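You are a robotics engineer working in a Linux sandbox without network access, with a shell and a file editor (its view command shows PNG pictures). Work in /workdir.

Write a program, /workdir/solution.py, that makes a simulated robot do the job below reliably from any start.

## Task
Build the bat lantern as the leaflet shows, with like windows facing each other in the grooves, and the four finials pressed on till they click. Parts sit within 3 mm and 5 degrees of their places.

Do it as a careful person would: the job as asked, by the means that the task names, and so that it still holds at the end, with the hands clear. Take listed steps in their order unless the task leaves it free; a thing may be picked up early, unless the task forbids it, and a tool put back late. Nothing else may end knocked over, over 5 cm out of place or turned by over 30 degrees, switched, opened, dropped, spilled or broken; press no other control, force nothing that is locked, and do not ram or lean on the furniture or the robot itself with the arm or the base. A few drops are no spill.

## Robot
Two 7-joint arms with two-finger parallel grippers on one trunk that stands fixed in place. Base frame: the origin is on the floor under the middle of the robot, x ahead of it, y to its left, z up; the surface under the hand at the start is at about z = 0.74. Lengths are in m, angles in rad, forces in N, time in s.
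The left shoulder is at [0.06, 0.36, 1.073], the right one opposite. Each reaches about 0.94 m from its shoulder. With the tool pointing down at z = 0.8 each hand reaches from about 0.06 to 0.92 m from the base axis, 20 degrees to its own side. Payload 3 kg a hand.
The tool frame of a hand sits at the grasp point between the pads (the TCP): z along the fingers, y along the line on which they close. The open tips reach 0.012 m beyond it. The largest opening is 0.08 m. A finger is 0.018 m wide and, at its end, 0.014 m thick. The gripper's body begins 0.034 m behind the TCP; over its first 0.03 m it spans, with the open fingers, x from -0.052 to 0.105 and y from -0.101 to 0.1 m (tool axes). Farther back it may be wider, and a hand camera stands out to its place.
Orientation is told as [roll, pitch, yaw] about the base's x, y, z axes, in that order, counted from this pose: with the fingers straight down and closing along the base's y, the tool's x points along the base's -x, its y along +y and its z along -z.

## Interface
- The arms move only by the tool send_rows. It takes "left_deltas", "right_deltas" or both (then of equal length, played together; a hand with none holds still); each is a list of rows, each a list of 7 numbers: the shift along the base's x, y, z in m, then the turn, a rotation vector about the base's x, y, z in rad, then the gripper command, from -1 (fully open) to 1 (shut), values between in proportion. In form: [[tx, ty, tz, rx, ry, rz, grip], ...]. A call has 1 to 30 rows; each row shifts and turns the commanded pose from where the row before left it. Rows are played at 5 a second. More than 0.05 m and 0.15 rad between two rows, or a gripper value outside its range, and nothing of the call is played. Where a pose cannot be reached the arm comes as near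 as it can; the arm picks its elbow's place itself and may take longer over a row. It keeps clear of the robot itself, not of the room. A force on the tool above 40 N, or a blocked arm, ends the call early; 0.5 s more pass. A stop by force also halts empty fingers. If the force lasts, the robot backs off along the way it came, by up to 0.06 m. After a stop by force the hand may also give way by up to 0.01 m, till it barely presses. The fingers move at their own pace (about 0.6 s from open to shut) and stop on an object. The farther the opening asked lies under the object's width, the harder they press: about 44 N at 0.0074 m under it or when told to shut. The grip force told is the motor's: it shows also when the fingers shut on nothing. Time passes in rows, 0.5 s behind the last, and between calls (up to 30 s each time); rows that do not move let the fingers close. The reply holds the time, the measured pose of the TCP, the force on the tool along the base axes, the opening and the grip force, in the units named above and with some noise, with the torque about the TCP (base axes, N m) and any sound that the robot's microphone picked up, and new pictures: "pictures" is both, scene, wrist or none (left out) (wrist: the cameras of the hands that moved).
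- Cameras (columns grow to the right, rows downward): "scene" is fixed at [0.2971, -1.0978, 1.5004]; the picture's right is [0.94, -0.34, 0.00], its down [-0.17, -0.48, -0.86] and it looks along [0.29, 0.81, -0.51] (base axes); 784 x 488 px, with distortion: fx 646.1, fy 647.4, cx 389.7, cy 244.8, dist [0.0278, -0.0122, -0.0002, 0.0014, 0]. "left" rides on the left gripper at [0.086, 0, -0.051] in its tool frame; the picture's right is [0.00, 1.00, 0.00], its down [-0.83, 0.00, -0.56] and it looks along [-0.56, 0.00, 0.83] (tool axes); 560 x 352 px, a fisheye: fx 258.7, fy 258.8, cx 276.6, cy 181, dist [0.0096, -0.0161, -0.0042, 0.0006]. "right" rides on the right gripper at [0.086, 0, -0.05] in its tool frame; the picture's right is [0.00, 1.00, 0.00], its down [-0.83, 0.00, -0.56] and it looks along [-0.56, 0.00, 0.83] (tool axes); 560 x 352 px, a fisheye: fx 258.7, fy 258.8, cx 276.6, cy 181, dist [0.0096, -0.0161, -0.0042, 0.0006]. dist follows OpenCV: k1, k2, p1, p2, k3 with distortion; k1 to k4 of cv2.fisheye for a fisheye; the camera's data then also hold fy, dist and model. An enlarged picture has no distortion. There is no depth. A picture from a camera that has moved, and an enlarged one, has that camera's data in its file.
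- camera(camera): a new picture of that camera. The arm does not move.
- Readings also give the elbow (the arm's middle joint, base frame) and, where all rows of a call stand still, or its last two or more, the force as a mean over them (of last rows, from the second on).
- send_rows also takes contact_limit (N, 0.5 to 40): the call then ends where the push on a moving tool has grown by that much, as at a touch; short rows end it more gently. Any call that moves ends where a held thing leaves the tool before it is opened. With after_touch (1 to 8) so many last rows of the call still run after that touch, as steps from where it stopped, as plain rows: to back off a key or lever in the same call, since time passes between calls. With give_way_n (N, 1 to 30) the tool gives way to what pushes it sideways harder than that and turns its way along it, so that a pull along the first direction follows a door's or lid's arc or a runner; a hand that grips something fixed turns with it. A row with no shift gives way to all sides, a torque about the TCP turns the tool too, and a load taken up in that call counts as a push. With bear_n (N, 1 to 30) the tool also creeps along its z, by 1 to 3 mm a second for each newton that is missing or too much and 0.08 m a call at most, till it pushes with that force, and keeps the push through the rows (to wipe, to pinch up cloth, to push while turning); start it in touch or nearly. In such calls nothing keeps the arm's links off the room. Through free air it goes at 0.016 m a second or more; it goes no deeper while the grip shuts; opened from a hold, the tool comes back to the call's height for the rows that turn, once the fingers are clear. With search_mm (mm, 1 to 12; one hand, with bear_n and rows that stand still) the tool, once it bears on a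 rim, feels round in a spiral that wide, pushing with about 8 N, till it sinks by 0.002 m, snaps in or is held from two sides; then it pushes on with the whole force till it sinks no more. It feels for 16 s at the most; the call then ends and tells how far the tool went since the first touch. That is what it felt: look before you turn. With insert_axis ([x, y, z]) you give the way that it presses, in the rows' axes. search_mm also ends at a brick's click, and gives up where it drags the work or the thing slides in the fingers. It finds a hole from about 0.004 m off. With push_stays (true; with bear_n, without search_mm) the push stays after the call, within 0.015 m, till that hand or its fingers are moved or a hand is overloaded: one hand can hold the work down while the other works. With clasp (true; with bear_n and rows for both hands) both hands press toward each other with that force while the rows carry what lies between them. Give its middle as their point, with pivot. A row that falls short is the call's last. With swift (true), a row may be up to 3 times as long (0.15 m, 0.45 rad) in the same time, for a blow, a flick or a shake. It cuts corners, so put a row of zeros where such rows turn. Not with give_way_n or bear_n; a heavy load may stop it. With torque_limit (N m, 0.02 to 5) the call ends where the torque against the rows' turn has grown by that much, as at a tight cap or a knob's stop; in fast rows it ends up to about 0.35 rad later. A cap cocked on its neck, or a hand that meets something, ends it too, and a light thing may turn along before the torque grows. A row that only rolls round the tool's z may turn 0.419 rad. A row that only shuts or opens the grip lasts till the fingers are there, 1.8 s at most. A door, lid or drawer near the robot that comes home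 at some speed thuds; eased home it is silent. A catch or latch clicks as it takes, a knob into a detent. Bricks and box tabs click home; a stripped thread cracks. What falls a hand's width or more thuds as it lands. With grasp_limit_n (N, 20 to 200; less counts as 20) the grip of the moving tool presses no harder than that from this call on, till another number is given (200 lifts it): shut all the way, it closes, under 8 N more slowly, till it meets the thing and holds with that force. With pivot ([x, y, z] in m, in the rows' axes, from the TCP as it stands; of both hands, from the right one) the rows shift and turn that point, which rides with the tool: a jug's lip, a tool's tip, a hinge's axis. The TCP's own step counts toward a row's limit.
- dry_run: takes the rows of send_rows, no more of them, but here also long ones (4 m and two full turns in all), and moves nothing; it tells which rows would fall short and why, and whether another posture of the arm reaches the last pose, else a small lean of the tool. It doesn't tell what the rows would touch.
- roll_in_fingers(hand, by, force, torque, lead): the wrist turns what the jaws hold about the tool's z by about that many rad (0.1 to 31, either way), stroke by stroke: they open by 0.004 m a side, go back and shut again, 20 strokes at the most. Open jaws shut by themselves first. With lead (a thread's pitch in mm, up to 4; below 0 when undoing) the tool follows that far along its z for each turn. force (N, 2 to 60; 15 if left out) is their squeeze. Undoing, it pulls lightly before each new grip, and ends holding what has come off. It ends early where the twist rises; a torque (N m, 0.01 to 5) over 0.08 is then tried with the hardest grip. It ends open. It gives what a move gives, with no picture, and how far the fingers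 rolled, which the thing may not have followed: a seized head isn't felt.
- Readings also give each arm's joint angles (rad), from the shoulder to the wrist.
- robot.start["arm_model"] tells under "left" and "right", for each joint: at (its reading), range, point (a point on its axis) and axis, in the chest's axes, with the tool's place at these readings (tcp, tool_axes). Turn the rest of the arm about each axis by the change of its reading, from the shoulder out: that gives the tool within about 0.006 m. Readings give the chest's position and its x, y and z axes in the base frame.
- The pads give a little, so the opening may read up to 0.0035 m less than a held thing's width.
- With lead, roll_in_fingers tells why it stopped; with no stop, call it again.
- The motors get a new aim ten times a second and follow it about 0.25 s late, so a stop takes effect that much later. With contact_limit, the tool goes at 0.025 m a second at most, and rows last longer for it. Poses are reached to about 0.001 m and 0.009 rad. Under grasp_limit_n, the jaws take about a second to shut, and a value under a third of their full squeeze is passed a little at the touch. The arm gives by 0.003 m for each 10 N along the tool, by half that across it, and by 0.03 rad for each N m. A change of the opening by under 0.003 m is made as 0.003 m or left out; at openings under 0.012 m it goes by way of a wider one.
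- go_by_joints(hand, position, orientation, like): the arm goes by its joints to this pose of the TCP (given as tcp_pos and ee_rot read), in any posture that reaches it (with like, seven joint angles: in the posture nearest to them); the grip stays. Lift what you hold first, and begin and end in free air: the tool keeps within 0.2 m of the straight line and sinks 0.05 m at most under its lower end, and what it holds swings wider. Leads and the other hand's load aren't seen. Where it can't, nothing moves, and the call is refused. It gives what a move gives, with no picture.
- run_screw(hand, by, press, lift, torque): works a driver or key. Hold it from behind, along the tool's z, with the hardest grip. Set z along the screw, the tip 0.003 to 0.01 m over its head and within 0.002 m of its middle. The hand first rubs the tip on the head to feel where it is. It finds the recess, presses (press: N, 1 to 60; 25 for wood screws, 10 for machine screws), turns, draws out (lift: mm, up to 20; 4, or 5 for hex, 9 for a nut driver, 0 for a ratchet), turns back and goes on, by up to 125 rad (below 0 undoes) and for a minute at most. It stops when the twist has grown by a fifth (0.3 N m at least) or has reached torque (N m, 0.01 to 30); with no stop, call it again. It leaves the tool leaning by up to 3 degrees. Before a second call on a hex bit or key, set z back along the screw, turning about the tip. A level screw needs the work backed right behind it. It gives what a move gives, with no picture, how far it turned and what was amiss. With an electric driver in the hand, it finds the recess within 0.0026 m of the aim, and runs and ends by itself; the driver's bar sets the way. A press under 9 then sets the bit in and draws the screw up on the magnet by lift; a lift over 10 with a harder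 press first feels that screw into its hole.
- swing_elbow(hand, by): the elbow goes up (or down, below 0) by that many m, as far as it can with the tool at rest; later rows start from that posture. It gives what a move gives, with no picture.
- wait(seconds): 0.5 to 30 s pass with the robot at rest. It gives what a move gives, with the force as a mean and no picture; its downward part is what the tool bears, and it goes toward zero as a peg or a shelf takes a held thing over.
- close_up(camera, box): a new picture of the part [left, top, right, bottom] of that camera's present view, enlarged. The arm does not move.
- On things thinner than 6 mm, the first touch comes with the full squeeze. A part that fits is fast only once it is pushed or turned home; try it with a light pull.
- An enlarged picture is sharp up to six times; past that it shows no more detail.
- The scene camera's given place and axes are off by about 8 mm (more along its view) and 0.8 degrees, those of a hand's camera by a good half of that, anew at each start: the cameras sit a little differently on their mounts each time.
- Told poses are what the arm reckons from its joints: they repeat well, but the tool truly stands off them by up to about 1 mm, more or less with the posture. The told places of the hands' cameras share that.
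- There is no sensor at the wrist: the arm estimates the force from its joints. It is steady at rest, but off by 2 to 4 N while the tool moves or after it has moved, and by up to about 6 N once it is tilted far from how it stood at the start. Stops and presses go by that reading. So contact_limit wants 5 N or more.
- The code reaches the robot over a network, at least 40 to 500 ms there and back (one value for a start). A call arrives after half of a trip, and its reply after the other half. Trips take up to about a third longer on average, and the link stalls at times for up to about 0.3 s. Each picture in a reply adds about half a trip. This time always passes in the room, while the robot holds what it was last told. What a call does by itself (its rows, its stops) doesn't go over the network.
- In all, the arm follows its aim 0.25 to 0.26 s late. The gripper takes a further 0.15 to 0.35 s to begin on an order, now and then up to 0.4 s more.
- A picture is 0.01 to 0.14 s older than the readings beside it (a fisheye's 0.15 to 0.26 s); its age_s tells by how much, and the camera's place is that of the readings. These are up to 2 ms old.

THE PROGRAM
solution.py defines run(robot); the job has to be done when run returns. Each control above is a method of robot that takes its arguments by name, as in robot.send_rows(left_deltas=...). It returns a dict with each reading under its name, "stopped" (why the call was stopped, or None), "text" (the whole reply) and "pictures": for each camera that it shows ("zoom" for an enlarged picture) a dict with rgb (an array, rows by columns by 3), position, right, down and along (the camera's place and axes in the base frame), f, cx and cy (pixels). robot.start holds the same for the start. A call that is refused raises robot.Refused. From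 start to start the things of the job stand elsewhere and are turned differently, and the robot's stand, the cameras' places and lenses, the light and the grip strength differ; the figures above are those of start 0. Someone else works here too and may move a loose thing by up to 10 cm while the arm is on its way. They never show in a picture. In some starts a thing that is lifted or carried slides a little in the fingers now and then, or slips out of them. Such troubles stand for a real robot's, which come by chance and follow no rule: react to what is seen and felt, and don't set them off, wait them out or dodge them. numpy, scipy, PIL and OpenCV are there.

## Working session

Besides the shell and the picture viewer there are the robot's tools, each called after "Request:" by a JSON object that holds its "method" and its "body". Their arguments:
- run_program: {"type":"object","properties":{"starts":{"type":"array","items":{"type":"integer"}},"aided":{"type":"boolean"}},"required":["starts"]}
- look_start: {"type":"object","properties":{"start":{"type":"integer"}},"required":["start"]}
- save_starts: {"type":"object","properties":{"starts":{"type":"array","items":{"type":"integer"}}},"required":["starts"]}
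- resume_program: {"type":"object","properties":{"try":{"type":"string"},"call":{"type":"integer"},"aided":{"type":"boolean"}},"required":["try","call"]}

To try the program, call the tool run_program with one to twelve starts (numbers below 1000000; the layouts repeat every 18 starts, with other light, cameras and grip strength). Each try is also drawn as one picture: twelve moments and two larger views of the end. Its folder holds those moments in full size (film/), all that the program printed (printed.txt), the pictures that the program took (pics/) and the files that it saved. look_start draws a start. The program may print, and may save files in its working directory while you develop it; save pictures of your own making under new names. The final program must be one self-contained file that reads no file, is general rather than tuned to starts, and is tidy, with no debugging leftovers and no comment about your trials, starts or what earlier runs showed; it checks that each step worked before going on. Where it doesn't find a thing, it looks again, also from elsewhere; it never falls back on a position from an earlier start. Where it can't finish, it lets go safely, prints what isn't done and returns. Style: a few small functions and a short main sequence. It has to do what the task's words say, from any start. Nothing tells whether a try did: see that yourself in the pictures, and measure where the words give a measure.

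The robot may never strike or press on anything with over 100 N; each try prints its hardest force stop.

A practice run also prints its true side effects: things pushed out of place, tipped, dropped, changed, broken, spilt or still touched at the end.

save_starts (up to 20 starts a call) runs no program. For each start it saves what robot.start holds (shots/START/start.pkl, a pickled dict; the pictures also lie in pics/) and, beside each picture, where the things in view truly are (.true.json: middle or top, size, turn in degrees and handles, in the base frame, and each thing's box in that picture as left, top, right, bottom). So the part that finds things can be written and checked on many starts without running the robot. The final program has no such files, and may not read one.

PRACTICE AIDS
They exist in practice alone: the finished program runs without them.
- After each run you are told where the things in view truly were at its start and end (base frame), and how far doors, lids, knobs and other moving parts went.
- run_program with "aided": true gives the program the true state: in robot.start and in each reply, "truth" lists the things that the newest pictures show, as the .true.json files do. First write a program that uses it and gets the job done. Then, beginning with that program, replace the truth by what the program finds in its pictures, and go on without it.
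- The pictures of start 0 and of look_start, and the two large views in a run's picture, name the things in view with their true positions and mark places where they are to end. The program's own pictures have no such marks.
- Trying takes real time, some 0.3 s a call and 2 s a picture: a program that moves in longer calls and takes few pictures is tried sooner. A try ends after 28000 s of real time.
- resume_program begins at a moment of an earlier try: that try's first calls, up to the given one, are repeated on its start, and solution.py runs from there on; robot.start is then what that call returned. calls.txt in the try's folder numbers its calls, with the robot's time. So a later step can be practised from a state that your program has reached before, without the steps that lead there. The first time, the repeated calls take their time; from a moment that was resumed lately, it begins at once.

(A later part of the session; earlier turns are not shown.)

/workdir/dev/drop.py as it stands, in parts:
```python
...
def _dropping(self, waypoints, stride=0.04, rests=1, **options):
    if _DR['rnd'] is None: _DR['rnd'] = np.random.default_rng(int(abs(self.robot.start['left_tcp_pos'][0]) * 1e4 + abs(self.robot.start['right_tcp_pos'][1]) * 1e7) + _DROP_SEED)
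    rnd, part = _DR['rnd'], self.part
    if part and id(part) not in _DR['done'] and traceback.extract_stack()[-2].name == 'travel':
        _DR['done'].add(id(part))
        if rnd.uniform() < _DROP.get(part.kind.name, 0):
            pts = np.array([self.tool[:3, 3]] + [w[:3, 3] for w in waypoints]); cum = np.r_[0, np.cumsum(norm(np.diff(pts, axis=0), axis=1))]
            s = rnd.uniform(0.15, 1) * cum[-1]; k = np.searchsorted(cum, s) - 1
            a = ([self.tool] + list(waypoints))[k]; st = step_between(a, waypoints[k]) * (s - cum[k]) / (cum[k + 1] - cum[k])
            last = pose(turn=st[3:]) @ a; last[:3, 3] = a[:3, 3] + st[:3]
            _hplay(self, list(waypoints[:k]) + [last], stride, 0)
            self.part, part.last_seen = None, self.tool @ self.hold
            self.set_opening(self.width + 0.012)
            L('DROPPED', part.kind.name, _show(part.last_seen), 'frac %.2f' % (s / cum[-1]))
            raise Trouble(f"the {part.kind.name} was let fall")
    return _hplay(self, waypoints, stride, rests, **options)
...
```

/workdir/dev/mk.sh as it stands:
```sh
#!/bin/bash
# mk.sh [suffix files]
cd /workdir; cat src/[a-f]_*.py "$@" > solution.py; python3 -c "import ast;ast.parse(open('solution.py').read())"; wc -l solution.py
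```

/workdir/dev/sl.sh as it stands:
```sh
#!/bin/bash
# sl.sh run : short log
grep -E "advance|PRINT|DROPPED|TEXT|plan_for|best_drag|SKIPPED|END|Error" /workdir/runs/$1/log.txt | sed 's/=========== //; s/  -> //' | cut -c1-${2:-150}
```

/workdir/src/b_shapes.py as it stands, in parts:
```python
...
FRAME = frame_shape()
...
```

Request:
{"method": "resume_program", "body": {"try": "016_start31", "call": 202, "aided": true}}

```text
start 31: the program ran to its end; ended at 1038 s after 341 calls; force stops 0; side effects: none; picture: runs/017_start31/film.png
truly, at the start (base frame, m): lantern base middle [0.708, -0.058, 0.754], turned -90.0 degrees; pillar candle middle [0.822, -0.047, 0.775], turned 131.0 degrees; grooved post middle [0.697, 0.177, 0.804], turned -90.0 degrees; bat window middle [0.748, -0.208, 0.791], turned -90.0 degrees; grooved post middle [0.698, 0.107, 0.804], turned -90.0 degrees; bat window middle [0.819, -0.207, 0.791], turned -90.0 degrees; grooved post middle [0.772, 0.177, 0.804], turned -90.0 degrees; star window middle [0.749, -0.318, 0.791], turned -90.0 degrees; grooved post middle [0.773, 0.107, 0.804], turned -90.0 degrees; star window middle [0.819, -0.317, 0.791], turned -90.0 degrees; top frame middle [0.649, -0.208, 0.758], turned -90.0 degrees; lantern roof middle [0.702, -0.33, 0.771], turned 92.0 degrees; finial middle [0.6, 0.224, 0.753], turned 52.0 degrees; finial middle [0.809, 0.013, 0.753], turned 29.0 degrees; finial middle [0.727, 0.282, 0.753], turned 51.0 degrees; finial middle [0.823, 0.217, 0.753], turned -37.0 degrees
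truly, at the end (base frame, m): lantern base middle [0.716, -0.057, 0.754], turned -94.0 degrees; pillar candle middle [0.716, -0.058, 0.785], turned 138.0 degrees; grooved post middle [0.673, -0.095, 0.811], turned -94.0 degrees; bat window middle [0.756, -0.061, 0.807], turned -94.0 degrees; grooved post middle [0.753, -0.1, 0.811], turned -94.0 degrees; bat window middle [0.675, -0.055, 0.807], turned -94.0 degrees; grooved post middle [0.678, -0.015, 0.811], turned -93.0 degrees; star window middle [0.718, -0.017, 0.807], turned 176.0 degrees; grooved post middle [0.758, -0.02, 0.811], turned 177.0 degrees; star window middle [0.713, -0.097, 0.807], turned 176.0 degrees; top frame middle [0.716, -0.057, 0.857], turned -94.0 degrees; lantern roof middle [0.716, -0.058, 0.879], turned 86.0 degrees; finial middle [0.678, -0.015, 0.871], turned 97.0 degrees; finial middle [0.673, -0.095, 0.871], turned 92.0 degrees; finial middle [0.758, -0.02, 0.871], turned 98.0 degrees; finial middle [0.753, -0.1, 0.871], turned 92.0 degrees
the finial is not where it was seen
The lantern is built.
```

```bash
cd /workdir && bash dev/sl.sh 017_start31 150 | grep -v NONE | head -24; grep -nE "calibrate|OPEN_PADS" runs/016_start31/log.txt | grep -v "fit#.*OPEN" | cut -c1-250; awk '/advance ===.*candle/,/advance ===.*finial #13 try 3/' runs/016_start31/log.txt | cut -c1-220
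```

```text
   0.0 advance post #5 try 3 call 202
   0.0 plan_for post w18 left 53/0>-180/0 aside cost 34.2 goal [549.0, 100.0, 755.0]
 392.7 advance post #5 try 4 call 220
 392.7 plan_for post w18 left 0/30>-93/-60 seat cost 10.1 goal [677.0, -15.0, 753.0]
 428.4 advance SEATED
 428.4 advance bat window #6 try 1 call 238
 428.4 plan_for bat window w3 right 90/0>86/0 seat cost 2.7 goal [755.0, -60.0, 762.0]
 477.4 advance SEATED
 477.4 advance bat window #7 try 1 call 263
 477.4 plan_for bat window w3 right 90/0>86/0 seat cost 2.7 goal [676.0, -55.0, 763.0]
 519.5 advance SEATED
 519.5 advance star window #8 try 1 call 287
 519.5 plan_for star window w3 right 90/0>-3/0 seat cost 2.5 goal [719.0, -19.0, 763.0]
 563.8 advance SEATED
 563.8 advance star window #9 try 1 call 309
 563.8 plan_for star window w3 right 90/0>-4/0 seat cost 2.7 goal [712.0, -97.0, 763.0]
 609.6 advance SEATED
 609.6 advance top frame #10 try 1 call 331
 609.6 plan_for top frame w23 right 90/0>86/0 seat cost 2.1 goal [716.0, -57.0, 856.0]
 646.8 advance SEATED
 646.8 advance finial #11 try 1 call 350
 646.8 plan_for finial w15 left -124/45>-59/-30 aside cost 16.6 goal [606.0, 103.0, 748.0]
 684.9 advance finial #11 try 2 call 369
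 684.9 plan_for finial w15 right 30/0>26/0 seat cost 4.8 goal [754.0, -101.0, 860.0]
19:  25.5   -> calibrate mount [-0.7, 3.8, -3.3] rpy[-0.4, 0.2, -0.2] base [708.0, -58.1, 746.2] rpy[0.0, 0.0, 0.3]TRUTH d[0.0, -0.1, 0.2] yaw -90.0 tilt 0
35:  43.6   -> calibrate mount [-0.2, -2.2, 1.3] rpy[-0.2, 0.3, 0.7] base [708.6, -58.1, 746.2] rpy[0.0, 0.0, 0.2]TRUTH d[0.6, -0.1, 0.2] yaw -90.0 tilt 0
 112.6 advance =========== candle #1 try 1 call 74
 112.6   -> plan_for candle w30 right 23/-14>30/-15 seat cost 3.3 goal [709.0, -58.0, 756.0]
 129.4    nof#54 CANDLE sh 0.86 (0.86/220) moved [0.84, 1.19, 0.92] [0.43, -0.51, -1.14] at [823.2, -47.4, 746.7] rpy[0.2, -0.5, 2.4] TRUTH d[0.9, -0.5, 1.2] yaw 131.0 tilt 0
 134.7       play r {'contact_limit': 7} err [-0.45, -0.16, -0.43] [-0.16, 0.04, 0.16] z 778.8 F [-0.8, 1.2, 1.2] w 0.04 
 138.2   -> pick w 0.0292
 140.7    nof#55 LANTERN sh 0.99 (0.99/652) moved [1.12, -0.01, -0.9] [-0.01, 0.02, -0.02] at [709.8, -58.1, 744.8] rpy[-0.0, 0.0, 0.2] TRUTH d[1.8, -0.1, -1.2] yaw -90.0 tilt 0
 140.7    nof#56 LANTERN sh 0.99 (0.99/772) moved [-0.57, 0.28, 1.5] [-0.02, -0.01, 0.12] at [709.2, -57.9, 746.3] rpy[-0.0, 0.0, 0.3] TRUTH d[1.2, 0.1, 0.3] yaw -90.0 tilt 0
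 140.7    nof#57 CANDLE sh 0.92 (0.92/198 0.93/66) moved [-1.27, -0.87, 0.45] [-1.01, 1.71, -0.15] at [708.5, -59.4, 787.4] rpy[0.2, 1.8, 30.0] TRUTH d[1.3, -0.0, -0.1] yaw 138.0 tilt 0
 140.7   -> aim goal [709.8, -58.1, 754.8] rpy[0.0, 0.0, 30.2] hold [8.6, -0.1, 31.4] rpy[179.9, -17.0, -179.8]
 146.8       play r {'contact_limit': 7} err [-0.7, 0.3, 12.34] [-0.06, 0.1, -0.0] z 793.2 F [-0.2, 0.1, -2.3] w 0.0292 stopped in row 8 touchan
 164.2       TEXT ['the right tool went since the first touch: [0.0039, 0.0007, -0.0003]']
 164.2       play r {'bear_n': 10, 'insert_axis': [0, 0, -1], 'search_mm': 3} err  z 788.6 F [-3.4, 2.2, 6.4] w 0.0292 
 165.9       play r {'contact_limit': 7} err [-0.1, -0.4, 7.84] [-0.06, 0.1, 0.46] z 788.7 F [-1.1, 2.2, 1.0] w 0.0292 stopped in row 6 touchan
 165.9   -> push_in True off [3.66, 0.81, 1.38] [0.13, 0.3, -0.3]
 168.8    nof#58 LANTERN sh 0.95 (0.95/612) moved [2.83, 0.18, -0.16] [0.02, -0.01, -3.84] at [712.6, -58.0, 745.6] rpy[0.0, -0.0, -3.6] TRUTH d[0.6, 0.0, -0.4] yaw -94.0 tilt 0
 168.8    nof#59 LANTERN sh 0.96 (0.96/718) moved [0.4, -0.23, 0.45] [-0.01, 0.01, 0.1] at [713.0, -58.2, 746.0] rpy[0.0, -0.0, -3.5] TRUTH d[1.0, -0.2, 0.0] yaw -94.0 tilt 0
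 168.8    nof#60 CANDLE sh 0.90 (0.94/168 0.82/130) moved [2.45, -0.55, 1.09] [-0.2, 0.46, 1.6] at [712.2, -58.7, 755.9] rpy[-0.2, 0.5, 1.8] TRUTH d[0.5, -0.6, 0.4] yaw 138.0 tilt 0
 168.8   -> advance SEATED
 168.8 advance =========== post #2 try 1 call 95
 168.8   -> plan_for post w18 right 0/0>-3/0 seat cost 2.9 goal [750.0, -100.0, 752.0]
 177.8    nof#61 POST sh 0.92 (0.92/470) moved [0.53, 1.74, 0.9] [0.02, 0.08, -0.06] at [697.4, 107.2, 746.6] rpy[0.0, 0.1, 0.2] TRUTH d[-0.5, 0.2, 0.6] yaw -90.0 tilt 0
 183.1       play r {'contact_limit': 7} err [0.41, -0.24, 0.47] [-0.14, 0.08, 0.09] z 838.7 F [-0.7, 0.0, -0.1] w 0.0283 
 186.6   -> pick w 0.0177
 189.2    nof#62 LANTERN sh 0.96 (0.96/739) moved [-1.55, -1.15, -0.83] [-0.03, 0.01, 0.06] at [711.0, -59.1, 744.9] rpy[-0.0, 0.0, -3.6] TRUTH d[-1.0, -1.1, -1.1] yaw -94.0 tilt 0
 189.2    nof#63 LANTERN sh 0.97 (0.97/894) moved [1.93, 1.2, 1.33] [-0.01, -0.01, 0.03] at [713.0, -57.9, 746.2] rpy[-0.0, 0.0, -3.6] TRUTH d[1.0, 0.1, 0.2] yaw -94.0 tilt 0
 189.2    nof#64 POST sh 0.90 (0.89/485 0.90/660) moved [-2.14, 0.19, 1.38] [0.13, -0.1, 0.18] at [748.0, -100.8, 787.3] rpy[0.1, -0.2, -3.5] TRUTH d[-2.2, 0.1, 0.3] yaw -94.0 tilt 0
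 189.2   -> aim goal [748.5, -101.5, 751.4] rpy[0.0, 0.0, -3.6] hold [2.6, 0.1, 91.6] rpy[-179.9, 0.1, 179.8]
 194.9       play r {'contact_limit': 7} err [-0.1, 0.2, 16.7] [0.12, 0.11, -0.0] z 853.2 F [-0.9, 1.3, -0.7] w 0.0177 stopped in row 6 touchan
 197.8       TEXT ['the right tool went since the first touch: [0.0008, 0.0008, -0.0079]']
 197.8       play r {'bear_n': 10, 'insert_axis': [0, 0, -1], 'search_mm': 3} err  z 845.0 F [-2.1, -0.6, 1.1] w 0.0177 stopped in row 8 (right hand): it sank and bears again, or i
 199.6       play r {'contact_limit': 7} err [0.0, 0.0, 8.53] [0.05, -0.12, -0.0] z 845.0 F [-2.2, -0.7, 0.6] w 0.0177 stopped in row 6 touchan
 202.0       play r {'contact_limit': 12} err [0.3, 0.2, 10.27] [-0.06, 0.0, 0.0] z 845.0 F [-2.0, -0.9, 0.7] w 0.0177 stopped in row 9 touchan
 202.0   -> push_in True off [0.45, 1.02, 2.07] [-0.51, 0.74, 0.17]
 204.7    nof#65 LANTERN sh 0.95 (0.95/698) moved [1.83, 0.8, -0.04] [-0.03, 0.01, -0.03] at [712.9, -58.3, 745.7] rpy[-0.0, 0.0, -3.6] TRUTH d[-0.1, 0.7, -0.3] yaw -94.0 tilt 0
 204.7    nof#66 LANTERN sh 0.97 (0.97/894) moved [0.68, 0.06, 0.88] [-0.01, -0.0, 0.1] at [713.6, -58.2, 746.6] rpy[-0.0, 0.0, -3.5] TRUTH d[0.6, 0.8, 0.6] yaw -94.0 tilt 0
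 204.7    nof#67 POST sh 0.93 (0.95/470 0.92/594) moved [1.84, 1.02, 1.45] [-0.01, 0.06, 0.04] at [750.3, -100.5, 752.8] rpy[-0.0, 0.1, -3.6] TRUTH d[-0.7, 0.5, -0.2] yaw -94.0 tilt 0
 204.7   -> advance SEATED
 204.7 advance =========== finial #13 try 3 call 116
```

View /workdir/runs/017_start31/film.png

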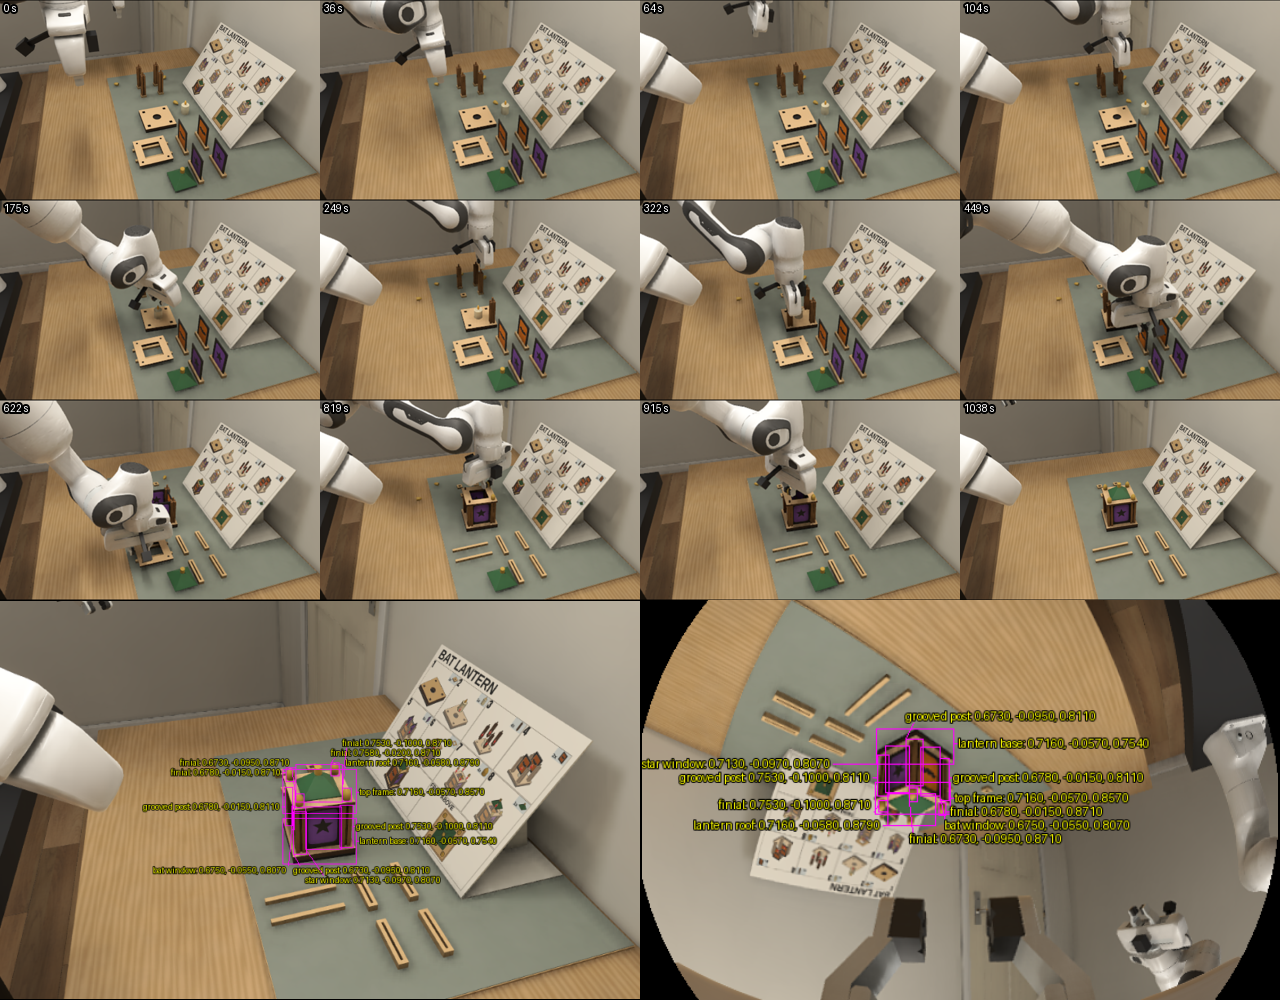

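View /workdir/start0/pics/000_scene.png

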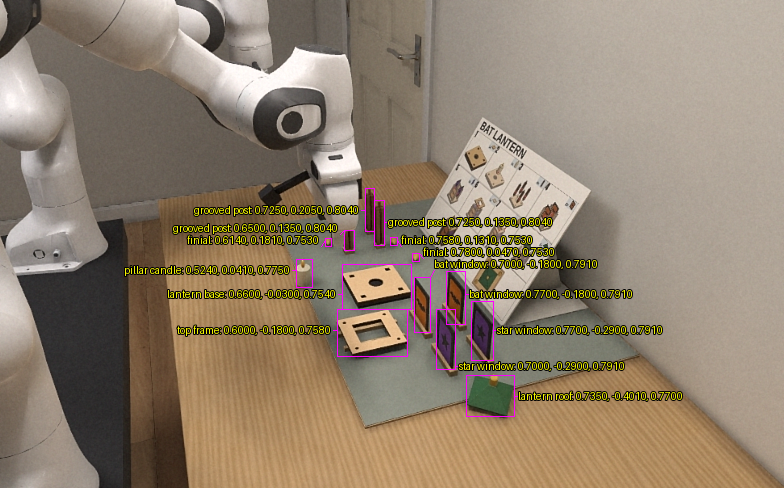

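```bash
cd /workdir && sed -i 's/rnd.uniform(0.15, 1)/rnd.uniform(0.03, 1)/' dev/drop.py && cat > /tmp/cfg.py <<'E'
_DROP_SEED = 2
_DROP = {'bat window': 0.4, 'star window': 0.4}
_next = next_part
def next_part(bench):
    part, due = _next(bench)
    return (None, False) if part and due and part.shape is FRAME else (part, due)
def shut_in_later(bench, part): return False
E
dev/mk.sh dev/logx.py dev/drop.py /tmp/cfg.py
```

```text
1447 solution.py
```

Request:
{"method": "run_program", "body": {"starts": [36,37,38,39,40,41,42,43,44,45,46,47], "aided": true}}

```text
start 36: the program ran to its end; ended at 671 s after 368 calls; force stops 0; side effects: none; picture: runs/018_start36/film.png
truly, at the start (base frame, m): lantern base middle [0.66, -0.03, 0.754], turned -90.0 degrees; pillar candle middle [0.524, 0.041, 0.775], turned -53.0 degrees; grooved post middle [0.65, 0.205, 0.804], turned -90.0 degrees; bat window middle [0.7, -0.18, 0.791], turned -90.0 degrees; grooved post middle [0.65, 0.135, 0.804], turned -90.0 degrees; bat window middle [0.77, -0.18, 0.791], turned -90.0 degrees; grooved post middle [0.725, 0.205, 0.804], turned -90.0 degrees; star window middle [0.7, -0.29, 0.791], turned -90.0 degrees; grooved post middle [0.725, 0.135, 0.804], turned -90.0 degrees; star window middle [0.77, -0.29, 0.791], turned -90.0 degrees; top frame middle [0.6, -0.18, 0.758], turned -90.0 degrees; lantern roof middle [0.735, -0.401, 0.77], turned -38.0 degrees; finial middle [0.736, 0.24, 0.753], turned 7.0 degrees; finial middle [0.78, 0.047, 0.753], turned -26.0 degrees; finial middle [0.758, 0.131, 0.753], turned -10.0 degrees; finial middle [0.614, 0.181, 0.753], turned -15.0 degrees
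truly, at the end (base frame, m): lantern base middle [0.66, -0.028, 0.754], turned -89.0 degrees; pillar candle middle [0.66, -0.028, 0.785], turned -62.0 degrees; grooved post middle [0.621, -0.069, 0.811], turned -90.0 degrees; bat window middle [0.701, -0.027, 0.807], turned -88.0 degrees; grooved post middle [0.701, -0.067, 0.811], turned -89.0 degrees; bat window middle [0.621, -0.028, 0.807], turned -89.0 degrees; grooved post middle [0.62, 0.012, 0.811], turned -89.0 degrees; star window middle [0.661, 0.012, 0.807], turned -179.0 degrees; grooved post middle [0.7, 0.013, 0.811], turned -179.0 degrees; star window middle [0.661, -0.068, 0.807], turned -179.0 degrees; top frame middle [0.6, -0.18, 0.758], turned -90.0 degrees; lantern roof middle [0.735, -0.402, 0.77], turned -38.0 degrees; finial middle [0.736, 0.24, 0.753], turned 7.0 degrees; finial middle [0.78, 0.047, 0.753], turned -26.0 degrees; finial middle [0.758, 0.131, 0.753], turned -10.0 degrees; finial middle [0.614, 0.181, 0.753], turned -15.0 degrees
the bat window was let fall
there is no way to get at the bat window
there is no way to get at the bat window
there is no way to get at the bat window
Not done: top frame, finial, finial, finial, finial, roof

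start 37: the program ran to its end; ended at 609 s after 330 calls; force stops 0; side effects: none; picture: runs/018_start37/film.png
truly, at the start (base frame, m): lantern base middle [0.66, -0.08, 0.754], turned -90.0 degrees; pillar candle middle [0.683, 0.043, 0.775], turned 108.0 degrees; grooved post middle [0.65, 0.155, 0.804], turned -90.0 degrees; bat window middle [0.699, -0.23, 0.791], turned -90.0 degrees; grooved post middle [0.65, 0.085, 0.804], turned -90.0 degrees; bat window middle [0.769, -0.23, 0.791], turned -90.0 degrees; grooved post middle [0.725, 0.155, 0.804], turned -90.0 degrees; star window middle [0.699, -0.34, 0.791], turned -90.0 degrees; grooved post middle [0.725, 0.085, 0.804], turned -90.0 degrees; star window middle [0.769, -0.34, 0.791], turned -90.0 degrees; top frame middle [0.6, -0.23, 0.758], turned -90.0 degrees; lantern roof middle [0.526, -0.382, 0.771], turned -5.0 degrees; finial middle [0.705, 0.24, 0.753], turned 38.0 degrees; finial middle [0.648, 0.221, 0.753], turned -49.0 degrees; finial middle [0.505, -0.094, 0.747], turned 125.0 degrees; finial middle [0.776, -0.121, 0.753], turned -59.0 degrees
truly, at the end (base frame, m): lantern base middle [0.661, -0.08, 0.754], turned -89.0 degrees; pillar candle middle [0.661, -0.079, 0.785], turned 22.0 degrees; grooved post middle [0.621, -0.12, 0.811], turned -89.0 degrees; bat window middle [0.701, -0.079, 0.807], turned -89.0 degrees; grooved post middle [0.701, -0.119, 0.811], turned -89.0 degrees; bat window middle [0.62, -0.081, 0.807], turned -89.0 degrees; grooved post middle [0.62, -0.04, 0.811], turned -90.0 degrees; star window middle [0.66, -0.04, 0.807], turned -179.0 degrees; grooved post middle [0.701, -0.039, 0.811], turned -179.0 degrees; star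 window middle [0.661, -0.12, 0.807], turned -179.0 degrees; top frame middle [0.6, -0.23, 0.758], turned -90.0 degrees; lantern roof middle [0.526, -0.382, 0.771], turned -5.0 degrees; finial middle [0.707, 0.242, 0.753], turned 34.0 degrees; finial middle [0.649, 0.219, 0.753], turned -53.0 degrees; finial middle [0.505, -0.094, 0.747], turned 125.0 degrees; finial middle [0.777, -0.123, 0.753], turned -55.0 degrees
the bat window was let fall
the bat window is not where it was seen
Not done: top frame, finial, finial, finial, finial, roof

start 38: the program ran to its end; ended at 660 s after 389 calls; force stops 0; side effects: none; picture: runs/018_start38/film.png
truly, at the start (base frame, m): lantern base middle [0.657, -0.065, 0.754], turned -97.0 degrees; pillar candle middle [0.563, 0.003, 0.775], turned 70.0 degrees; grooved post middle [0.678, 0.169, 0.804], turned -97.0 degrees; bat window middle [0.676, -0.219, 0.791], turned -97.0 degrees; grooved post middle [0.669, 0.1, 0.804], turned -97.0 degrees; bat window middle [0.746, -0.228, 0.791], turned -97.0 degrees; grooved post middle [0.752, 0.159, 0.804], turned -97.0 degrees; star window middle [0.662, -0.328, 0.791], turned -97.0 degrees; grooved post middle [0.743, 0.09, 0.804], turned -97.0 degrees; star window middle [0.732, -0.337, 0.791], turned -97.0 degrees; top frame middle [0.578, -0.206, 0.758], turned -97.0 degrees; lantern roof middle [0.71, -0.44, 0.771], turned 115.0 degrees; finial middle [0.704, 0.056, 0.753], turned 22.0 degrees; finial middle [0.663, 0.018, 0.753], turned -44.0 degrees; finial middle [0.776, 0.022, 0.753], turned 34.0 degrees; finial middle [0.754, -0.156, 0.753], turned 41.0 degrees
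truly, at the end (base frame, m): lantern base middle [0.656, -0.066, 0.754], turned -97.0 degrees; pillar candle middle [0.656, -0.065, 0.785], turned 63.0 degrees; grooved post middle [0.611, -0.1, 0.811], turned -97.0 degrees; bat window middle [0.693, -0.222, 0.759], turned -120.0 degrees; grooved post middle [0.69, -0.111, 0.811], turned -98.0 degrees; bat window middle [0.616, -0.06, 0.807], turned -97.0 degrees; grooved post middle [0.621, -0.021, 0.811], turned -97.0 degrees; star window middle [0.663, -0.328, 0.791], turned -97.0 degrees; grooved post middle [0.7, -0.031, 0.811], turned 173.0 degrees; star window middle [0.733, -0.337, 0.791], turned -97.0 degrees; top frame middle [0.586, -0.208, 0.758], turned -98.0 degrees; lantern roof middle [0.71, -0.441, 0.771], turned 115.0 degrees; finial middle [0.706, 0.056, 0.753], turned 25.0 degrees; finial middle [0.665, 0.016, 0.753], turned -41.0 degrees; finial middle [0.778, 0.023, 0.753], turned 39.0 degrees; finial middle [0.756, -0.155, 0.753], turned 46.0 degrees
the bat window was let fall
there is no way to get at the bat window
there is no way to get at the bat window
there is no way to get at the bat window
there is no way to get at the bat window
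there is no way to get at the bat window
there is no way to get at the bat window
Not done: bat window, star window, star window, top frame, finial, finial, finial, finial, roof

start 39: the program ran to its end; ended at 1387 s after 607 calls; force stops 0; side effects: none; picture: runs/018_start39/film.png
truly, at the start (base frame, m): lantern base middle [0.76, 0.07, 0.754], turned -90.0 degrees; pillar candle middle [0.871, 0.336, 0.775], turned 145.0 degrees; grooved post middle [0.75, 0.305, 0.804], turned -90.0 degrees; bat window middle [0.799, -0.08, 0.791], turned -90.0 degrees; grooved post middle [0.75, 0.235, 0.804], turned -90.0 degrees; bat window middle [0.869, -0.08, 0.791], turned -90.0 degrees; grooved post middle [0.825, 0.305, 0.804], turned -90.0 degrees; star window middle [0.799, -0.19, 0.791], turned -90.0 degrees; grooved post middle [0.825, 0.235, 0.804], turned -90.0 degrees; star window middle [0.869, -0.19, 0.791], turned -90.0 degrees; top frame middle [0.7, -0.08, 0.758], turned -90.0 degrees; lantern roof middle [0.803, -0.288, 0.771], turned -126.0 degrees; finial middle [0.816, 0.272, 0.753], turned 58.0 degrees; finial middle [0.61, 0.278, 0.747], turned 103.0 degrees; finial middle [0.642, 0.339, 0.753], turned 7.0 degrees; finial middle [0.772, 0.27, 0.753], turned 23.0 degrees
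truly, at the end (base frame, m): lantern base middle [0.759, 0.069, 0.754], turned -90.0 degrees; pillar candle middle [0.759, 0.069, 0.785], turned -114.0 degrees; grooved post middle [0.718, 0.029, 0.811], turned -90.0 degrees; bat window middle [0.799, 0.07, 0.807], turned -89.0 degrees; grooved post middle [0.799, 0.029, 0.811], turned -90.0 degrees; bat window middle [0.719, 0.07, 0.807], turned -90.0 degrees; grooved post middle [0.719, 0.109, 0.811], turned -90.0 degrees; star window middle [0.759, 0.11, 0.807], turned 180.0 degrees; grooved post middle [0.799, 0.109, 0.811], turned 180.0 degrees; star window middle [0.759, 0.029, 0.807], turned 0.0 degrees; top frame middle [0.7, -0.08, 0.758], turned -90.0 degrees; lantern roof middle [0.797, -0.307, 0.77], turned -147.0 degrees; finial middle [0.817, 0.274, 0.753], turned 63.0 degrees; finial middle [0.61, 0.278, 0.747], turned 103.0 degrees; finial middle [0.644, 0.339, 0.753], turned 10.0 degrees; finial middle [0.773, 0.271, 0.753], turned 20.0 degrees
the star window was let fall
the star window was let fall
Not done: top frame, finial, finial, finial, finial, roof

start 40: the program ran to its end; ended at 1031 s after 420 calls; force stops 0; side effects: none; picture: runs/018_start40/film.png
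truly, at the start (base frame, m): lantern base middle [0.66, -0.08, 0.754], turned -90.0 degrees; pillar candle middle [0.54, 0.054, 0.775], turned 58.0 degrees; grooved post middle [0.65, 0.155, 0.804], turned -90.0 degrees; bat window middle [0.699, -0.23, 0.791], turned -90.0 degrees; grooved post middle [0.65, 0.085, 0.804], turned -90.0 degrees; bat window middle [0.769, -0.23, 0.791], turned -90.0 degrees; grooved post middle [0.725, 0.155, 0.804], turned -90.0 degrees; star window middle [0.699, -0.34, 0.791], turned -90.0 degrees; grooved post middle [0.725, 0.085, 0.804], turned -90.0 degrees; star window middle [0.769, -0.34, 0.791], turned -90.0 degrees; top frame middle [0.6, -0.23, 0.758], turned -90.0 degrees; lantern roof middle [0.638, -0.37, 0.771], turned -172.0 degrees; finial middle [0.812, 0.046, 0.753], turned -37.0 degrees; finial middle [0.685, 0.307, 0.747], turned 111.0 degrees; finial middle [0.528, -0.018, 0.753], turned 54.0 degrees; finial middle [0.703, 0.227, 0.753], turned 18.0 degrees
truly, at the end (base frame, m): lantern base middle [0.661, -0.08, 0.754], turned -90.0 degrees; pillar candle middle [0.661, -0.079, 0.785], turned 57.0 degrees; grooved post middle [0.62, -0.12, 0.811], turned -90.0 degrees; bat window middle [0.701, -0.08, 0.807], turned -90.0 degrees; grooved post middle [0.701, -0.119, 0.811], turned -92.0 degrees; bat window middle [0.621, -0.08, 0.807], turned 90.0 degrees; grooved post middle [0.62, -0.039, 0.811], turned -90.0 degrees; star window middle [0.66, -0.039, 0.807], turned 180.0 degrees; grooved post middle [0.701, -0.04, 0.811], turned -179.0 degrees; star window middle [0.66, -0.119, 0.807], turned -180.0 degrees; top frame middle [0.599, -0.23, 0.758], turned -90.0 degrees; lantern roof middle [0.638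, -0.37, 0.771], turned -172.0 degrees; finial middle [0.814, 0.045, 0.753], turned -34.0 degrees; finial middle [0.685, 0.307, 0.747], turned 111.0 degrees; finial middle [0.529, -0.016, 0.753], turned 59.0 degrees; finial middle [0.705, 0.228, 0.753], turned 16.0 degrees
the bat window was let fall
the bat window is not where it was seen
the star window was let fall
the star window is not where it was seen
Not done: top frame, finial, finial, finial, finial, roof

start 41: the program ran to its end; ended at 2978 s after 1243 calls; force stops 0; side effects: none; picture: runs/018_start41/film.png
truly, at the start (base frame, m): lantern base middle [0.696, 0.019, 0.754], turned -90.0 degrees; pillar candle middle [0.603, 0.396, 0.772], turned 5.0 degrees; grooved post middle [0.686, 0.254, 0.804], turned -90.0 degrees; bat window middle [0.736, -0.131, 0.791], turned -90.0 degrees; grooved post middle [0.686, 0.184, 0.804], turned -90.0 degrees; bat window middle [0.807, -0.131, 0.791], turned -90.0 degrees; grooved post middle [0.761, 0.254, 0.804], turned -90.0 degrees; star window middle [0.736, -0.241, 0.791], turned -90.0 degrees; grooved post middle [0.761, 0.184, 0.804], turned -90.0 degrees; star window middle [0.807, -0.241, 0.791], turned -90.0 degrees; top frame middle [0.637, -0.132, 0.758], turned -90.0 degrees; lantern roof middle [0.64, -0.333, 0.771], turned -54.0 degrees; finial middle [0.797, 0.171, 0.753], turned -49.0 degrees; finial middle [0.603, 0.27, 0.753], turned 61.0 degrees; finial middle [0.792, 0.26, 0.753], turned -59.0 degrees; finial middle [0.669, 0.358, 0.753], turned -7.0 degrees
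truly, at the end (base frame, m): lantern base middle [0.699, 0.021, 0.754], turned -89.0 degrees; pillar candle middle [0.698, 0.022, 0.785], turned 57.0 degrees; grooved post middle [0.659, -0.019, 0.811], turned -89.0 degrees; bat window middle [0.506, -0.142, 0.741], turned 90.0 degrees; grooved post middle [0.739, -0.018, 0.811], turned -90.0 degrees; bat window middle [0.659, 0.02, 0.807], turned -90.0 degrees; grooved post middle [0.658, 0.061, 0.811], turned -90.0 degrees; star window middle [0.737, -0.241, 0.791], turned -90.0 degrees; grooved post middle [0.738, 0.061, 0.811], turned -179.0 degrees; star window middle [0.807, -0.241, 0.791], turned -90.0 degrees; top frame middle [0.637, -0.132, 0.758], turned -90.0 degrees; lantern roof middle [0.64, -0.333, 0.771], turned -54.0 degrees; finial middle [0.797, 0.171, 0.753], turned -49.0 degrees; finial middle [0.603, 0.27, 0.753], turned 61.0 degrees; finial middle [0.792, 0.26, 0.753], turned -59.0 degrees; finial middle [0.669, 0.358, 0.753], turned -7.0 degrees
the candle is not where it was seen
the post slipped out of the fingers
the post has moved
the post has moved
the post slipped out of the fingers
the bat window was let fall
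the bat window was let fall
not found: bat window
the bat window is not between the fingers
Not done: bat window, star window, star window, top frame, finial, finial, finial, finial, roof

start 42: the program ran to its end; ended at 1921 s after 715 calls; force stops 0; side effects: none; picture: runs/018_start42/film.png
truly, at the start (base frame, m): lantern base middle [0.626, 0.048, 0.754], turned -93.0 degrees; pillar candle middle [0.683, 0.339, 0.775], turned -109.0 degrees; grooved post middle [0.626, 0.283, 0.804], turned -93.0 degrees; bat window middle [0.658, -0.104, 0.791], turned -93.0 degrees; grooved post middle [0.623, 0.213, 0.804], turned -93.0 degrees; bat window middle [0.728, -0.107, 0.791], turned -93.0 degrees; grooved post middle [0.701, 0.28, 0.804], turned -93.0 degrees; star window middle [0.653, -0.214, 0.791], turned -93.0 degrees; grooved post middle [0.698, 0.21, 0.804], turned -93.0 degrees; star window middle [0.723, -0.217, 0.791], turned -93.0 degrees; top frame middle [0.559, -0.099, 0.758], turned -93.0 degrees; lantern roof middle [0.513, -0.221, 0.771], turned -110.0 degrees; finial middle [0.547, 0.038, 0.753], turned 48.0 degrees; finial middle [0.748, 0.276, 0.753], turned -108.0 degrees; finial middle [0.512, 0.041, 0.753], turned -44.0 degrees; finial middle [0.594, 0.358, 0.753], turned 4.0 degrees
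truly, at the end (base frame, m): lantern base middle [0.627, 0.045, 0.754], turned -93.0 degrees; pillar candle middle [0.627, 0.044, 0.785], turned -38.0 degrees; grooved post middle [0.585, 0.007, 0.811], turned -90.0 degrees; bat window middle [0.667, 0.042, 0.807], turned -93.0 degrees; grooved post middle [0.665, 0.003, 0.811], turned -90.0 degrees; bat window middle [0.587, 0.046, 0.807], turned -93.0 degrees; grooved post middle [0.589, 0.086, 0.811], turned -95.0 degrees; star window middle [0.626, 0.005, 0.807], turned -3.0 degrees; grooved post middle [0.669, 0.083, 0.811], turned 178.0 degrees; star window middle [0.629, 0.084, 0.807], turned -2.0 degrees; top frame middle [0.415, -0.024, 0.743], turned -26.0 degrees; lantern roof middle [0.515, -0.224, 0.771], turned -109.0 degrees; finial middle [0.55, 0.036, 0.753], turned 44.0 degrees; finial middle [0.749, 0.272, 0.753], turned -87.0 degrees; finial middle [0.436, 0.134, 0.747], turned -89.0 degrees; finial middle [0.596, 0.355, 0.753], turned 6.0 degrees
the star window was let fall
the star window is not between the fingers
there is no way to get at the star window
there is no way to get at the star window
the star window was let fall
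the finial has moved
there is no way to get at the star window
there is no way to get at the star window
there is no way to get at the star window
there is no way to get at the star window
the top frame has moved
the star window is not between the fingers
Not done: top frame, finial, finial, finial, finial, roof

start 43: the program ran to its end; ended at 797 s after 405 calls; force stops 0; side effects: none; picture: runs/018_start43/film.png
truly, at the start (base frame, m): lantern base middle [0.654, -0.01, 0.754], turned -87.0 degrees; pillar candle middle [0.651, 0.101, 0.775], turned -6.0 degrees; grooved post middle [0.633, 0.224, 0.804], turned -87.0 degrees; bat window middle [0.702, -0.158, 0.791], turned -87.0 degrees; grooved post middle [0.636, 0.154, 0.804], turned -87.0 degrees; bat window middle [0.772, -0.154, 0.791], turned -87.0 degrees; grooved post middle [0.708, 0.228, 0.804], turned -87.0 degrees; star window middle [0.707, -0.268, 0.791], turned -87.0 degrees; grooved post middle [0.711, 0.158, 0.804], turned -87.0 degrees; star window middle [0.775, -0.264, 0.791], turned -87.0 degrees; top frame middle [0.601, -0.163, 0.758], turned -87.0 degrees; lantern roof middle [0.671, -0.374, 0.771], turned -126.0 degrees; finial middle [0.687, 0.272, 0.753], turned 72.0 degrees; finial middle [0.735, 0.085, 0.753], turned -1.0 degrees; finial middle [0.672, 0.324, 0.753], turned -45.0 degrees; finial middle [0.764, 0.309, 0.753], turned 13.0 degrees
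truly, at the end (base frame, m): lantern base middle [0.654, -0.01, 0.754], turned -87.0 degrees; pillar candle middle [0.654, -0.01, 0.785], turned -30.0 degrees; grooved post middle [0.616, -0.052, 0.811], turned -87.0 degrees; bat window middle [0.694, -0.008, 0.807], turned -87.0 degrees; grooved post middle [0.696, -0.048, 0.811], turned -87.0 degrees; bat window middle [0.614, -0.012, 0.807], turned -87.0 degrees; grooved post middle [0.612, 0.028, 0.811], turned -88.0 degrees; star window middle [0.653, 0.03, 0.807], turned -178.0 degrees; grooved post middle [0.692, 0.032, 0.811], turned -177.0 degrees; star window middle [0.655, -0.05, 0.807], turned -178.0 degrees; top frame middle [0.601, -0.163, 0.758], turned -87.0 degrees; lantern roof middle [0.671, -0.374, 0.771], turned -126.0 degrees; finial middle [0.687, 0.272, 0.753], turned 72.0 degrees; finial middle [0.735, 0.085, 0.753], turned -1.0 degrees; finial middle [0.672, 0.324, 0.753], turned -45.0 degrees; finial middle [0.764, 0.309, 0.753], turned 13.0 degrees
the bat window was let fall
the star window was let fall
Not done: top frame, finial, finial, finial, finial, roof

start 44: the program ran to its end; ended at 1089 s after 535 calls; force stops 0; side effects: none; picture: runs/018_start44/film.png
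truly, at the start (base frame, m): lantern base middle [0.634, 0.028, 0.754], turned -88.0 degrees; pillar candle middle [0.731, 0.085, 0.775], turned 73.0 degrees; grooved post middle [0.615, 0.262, 0.804], turned -88.0 degrees; bat window middle [0.679, -0.121, 0.791], turned -88.0 degrees; grooved post middle [0.618, 0.192, 0.804], turned -88.0 degrees; bat window middle [0.749, -0.118, 0.791], turned -88.0 degrees; grooved post middle [0.69, 0.265, 0.804], turned -88.0 degrees; star window middle [0.683, -0.23, 0.791], turned -88.0 degrees; grooved post middle [0.693, 0.195, 0.804], turned -88.0 degrees; star window middle [0.753, -0.228, 0.791], turned -88.0 degrees; top frame middle [0.58, -0.124, 0.758], turned -88.0 degrees; lantern roof middle [0.529, -0.263, 0.771], turned 163.0 degrees; finial middle [0.772, 0.277, 0.753], turned -28.0 degrees; finial middle [0.648, 0.149, 0.753], turned -3.0 degrees; finial middle [0.531, -0.049, 0.753], turned -26.0 degrees; finial middle [0.537, 0.307, 0.753], turned 51.0 degrees
truly, at the end (base frame, m): lantern base middle [0.634, 0.028, 0.754], turned -88.0 degrees; pillar candle middle [0.634, 0.028, 0.785], turned 70.0 degrees; grooved post middle [0.596, -0.013, 0.811], turned -85.0 degrees; bat window middle [0.674, 0.03, 0.807], turned -88.0 degrees; grooved post middle [0.676, -0.01, 0.811], turned -86.0 degrees; bat window middle [0.593, 0.027, 0.807], turned -88.0 degrees; grooved post middle [0.592, 0.067, 0.811], turned -178.0 degrees; star window middle [0.632, 0.068, 0.807], turned -177.0 degrees; grooved post middle [0.672, 0.07, 0.811], turned -178.0 degrees; star window middle [0.755, 0.03, 0.747], turned -12.0 degrees; top frame middle [0.58, -0.124, 0.758], turned -88.0 degrees; lantern roof middle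 [0.529, -0.263, 0.771], turned 163.0 degrees; finial middle [0.773, 0.277, 0.753], turned -31.0 degrees; finial middle [0.65, 0.149, 0.753], turned -6.0 degrees; finial middle [0.533, -0.05, 0.753], turned -29.0 degrees; finial middle [0.538, 0.309, 0.753], turned 47.0 degrees
the post slipped out of the fingers
the bat window was let fall
the star window was let fall
Not done: star window, top frame, finial, finial, finial, finial, roof

start 45: the program ran to its end; ended at 1836 s after 803 calls; force stops 0; side effects: none; picture: runs/018_start45/film.png
truly, at the start (base frame, m): lantern base middle [0.589, -0.114, 0.754], turned -97.0 degrees; pillar candle middle [0.704, 0.199, 0.775], turned 176.0 degrees; grooved post middle [0.606, 0.121, 0.804], turned -97.0 degrees; bat window middle [0.611, -0.267, 0.791], turned -97.0 degrees; grooved post middle [0.598, 0.051, 0.804], turned -97.0 degrees; bat window middle [0.681, -0.275, 0.791], turned -97.0 degrees; grooved post middle [0.681, 0.112, 0.804], turned -97.0 degrees; star window middle [0.598, -0.376, 0.791], turned -97.0 degrees; grooved post middle [0.673, 0.043, 0.804], turned -97.0 degrees; star window middle [0.668, -0.385, 0.791], turned -97.0 degrees; top frame middle [0.513, -0.256, 0.758], turned -97.0 degrees; lantern roof middle [0.401, -0.354, 0.769], turned 79.0 degrees; finial middle [0.517, -0.008, 0.753], turned -72.0 degrees; finial middle [0.762, 0.098, 0.753], turned -23.0 degrees; finial middle [0.667, -0.167, 0.753], turned -56.0 degrees; finial middle [0.645, 0.237, 0.753], turned 13.0 degrees
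truly, at the end (base frame, m): lantern base middle [0.593, -0.115, 0.754], turned -98.0 degrees; pillar candle middle [0.593, -0.115, 0.785], turned -167.0 degrees; grooved post middle [0.548, -0.149, 0.811], turned -98.0 degrees; bat window middle [0.633, -0.121, 0.807], turned 82.0 degrees; grooved post middle [0.627, -0.16, 0.811], turned -98.0 degrees; bat window middle [0.553, -0.11, 0.807], turned 82.0 degrees; grooved post middle [0.559, -0.07, 0.811], turned -98.0 degrees; star window middle [0.708, -0.101, 0.755], turned 84.0 degrees; grooved post middle [0.638, -0.081, 0.811], turned -6.0 degrees; star window middle [0.588, -0.155, 0.807], turned -7.0 degrees; top frame middle [0.499, -0.257, 0.758], turned -93.0 degrees; lantern roof middle [0.4, -0.354, 0.769], turned 79.0 degrees; finial middle [0.517, -0.01, 0.753], turned -67.0 degrees; finial middle [0.764, 0.097, 0.753], turned -20.0 degrees; finial middle [0.663, -0.125, 0.753], turned -98.0 degrees; finial middle [0.647, 0.237, 0.753], turned 16.0 degrees
the bat window was let fall
the bat window was let fall
there is no way to get at the bat window
the star window was let fall
the fingers met something beside the star window
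the star window was let fall
the fingers met something beside the star window
the fingers met something beside the star window
the fingers met something beside the star window
the fingers met something beside the star window
the fingers met something beside the star window
the fingers met something beside the star window
the fingers met something beside the star window
the fingers met something beside the star window
Not done: star window, top frame, finial, finial, finial, finial, roof

start 46: the program ran to its end; ended at 704 s after 412 calls; force stops 0; side effects: none; picture: runs/018_start46/film.png
truly, at the start (base frame, m): lantern base middle [0.66, -0.03, 0.754], turned -90.0 degrees; pillar candle middle [0.767, -0.003, 0.775], turned -21.0 degrees; grooved post middle [0.65, 0.205, 0.804], turned -90.0 degrees; bat window middle [0.699, -0.18, 0.791], turned -90.0 degrees; grooved post middle [0.65, 0.135, 0.804], turned -90.0 degrees; bat window middle [0.77, -0.18, 0.791], turned -90.0 degrees; grooved post middle [0.725, 0.205, 0.804], turned -90.0 degrees; star window middle [0.699, -0.29, 0.791], turned -90.0 degrees; grooved post middle [0.725, 0.135, 0.804], turned -90.0 degrees; star window middle [0.77, -0.29, 0.791], turned -90.0 degrees; top frame middle [0.6, -0.18, 0.758], turned -90.0 degrees; lantern roof middle [0.556, -0.307, 0.771], turned 160.0 degrees; finial middle [0.504, 0.181, 0.747], turned 126.0 degrees; finial middle [0.668, 0.081, 0.753], turned 33.0 degrees; finial middle [0.762, 0.188, 0.753], turned -34.0 degrees; finial middle [0.579, -0.077, 0.753], turned 44.0 degrees
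truly, at the end (base frame, m): lantern base middle [0.659, -0.03, 0.754], turned -90.0 degrees; pillar candle middle [0.659, -0.029, 0.785], turned -18.0 degrees; grooved post middle [0.619, -0.07, 0.811], turned -90.0 degrees; bat window middle [0.699, -0.03, 0.807], turned -90.0 degrees; grooved post middle [0.699, -0.07, 0.811], turned -90.0 degrees; bat window middle [0.619, -0.03, 0.807], turned 90.0 degrees; grooved post middle [0.619, 0.01, 0.811], turned -89.0 degrees; star window middle [0.66, 0.011, 0.807], turned 0.0 degrees; grooved post middle [0.699, 0.01, 0.811], turned 180.0 degrees; star window middle [0.659, -0.069, 0.807], turned -180.0 degrees; top frame middle [0.603, -0.18, 0.758], turned -92.0 degrees; lantern roof middle [0.556, -0.307, 0.771], turned 160.0 degrees; finial middle [0.504, 0.181, 0.747], turned 126.0 degrees; finial middle [0.668, 0.081, 0.753], turned 33.0 degrees; finial middle [0.762, 0.188, 0.753], turned -34.0 degrees; finial middle [0.579, -0.077, 0.753], turned 44.0 degrees
the bat window was let fall
the bat window is not between the fingers
the star window has moved
the star window was let fall
the star window has moved
the star window has moved
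Not done: top frame, finial, finial, finial, finial, roof

start 47: the program ran to its end; ended at 900 s after 410 calls; force stops 0; side effects: none; picture: runs/018_start47/film.png
truly, at the start (base frame, m): lantern base middle [0.731, -0.053, 0.754], turned -93.0 degrees; pillar candle middle [0.611, 0.089, 0.775], turned -84.0 degrees; grooved post middle [0.734, 0.183, 0.804], turned -93.0 degrees; bat window middle [0.762, -0.205, 0.791], turned -93.0 degrees; grooved post middle [0.73, 0.113, 0.804], turned -93.0 degrees; bat window middle [0.832, -0.208, 0.791], turned -93.0 degrees; grooved post middle [0.809, 0.178, 0.804], turned -93.0 degrees; star window middle [0.756, -0.314, 0.791], turned -93.0 degrees; grooved post middle [0.805, 0.109, 0.804], turned -93.0 degrees; star window middle [0.826, -0.318, 0.791], turned -93.0 degrees; top frame middle [0.663, -0.199, 0.758], turned -93.0 degrees; lantern roof middle [0.724, -0.43, 0.77], turned 42.0 degrees; finial middle [0.772, 0.026, 0.753], turned -34.0 degrees; finial middle [0.831, 0.285, 0.753], turned 1.0 degrees; finial middle [0.833, -0.01, 0.753], turned -69.0 degrees; finial middle [0.681, 0.233, 0.753], turned -63.0 degrees
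truly, at the end (base frame, m): lantern base middle [0.729, -0.054, 0.754], turned -93.0 degrees; pillar candle middle [0.729, -0.054, 0.785], turned -92.0 degrees; grooved post middle [0.687, -0.092, 0.811], turned -93.0 degrees; bat window middle [0.769, -0.056, 0.807], turned -93.0 degrees; grooved post middle [0.767, -0.096, 0.811], turned -93.0 degrees; bat window middle [0.689, -0.052, 0.807], turned -93.0 degrees; grooved post middle [0.691, -0.013, 0.811], turned -91.0 degrees; star window middle [0.731, -0.015, 0.807], turned -3.0 degrees; grooved post middle [0.771, -0.016, 0.811], turned -93.0 degrees; star window middle [0.727, -0.094, 0.807], turned 177.0 degrees; top frame middle [0.663, -0.199, 0.758], turned -93.0 degrees; lantern roof middle [0.724, -0.43, 0.77], turned 42.0 degrees; finial middle [0.774, 0.025, 0.753], turned -36.0 degrees; finial middle [0.833, 0.285, 0.753], turned -2.0 degrees; finial middle [0.834, -0.012, 0.753], turned -73.0 degrees; finial middle [0.682, 0.231, 0.753], turned -60.0 degrees
the star window was let fall
the star window was let fall
Not done: top frame, finial, finial, finial, finial, roof
```

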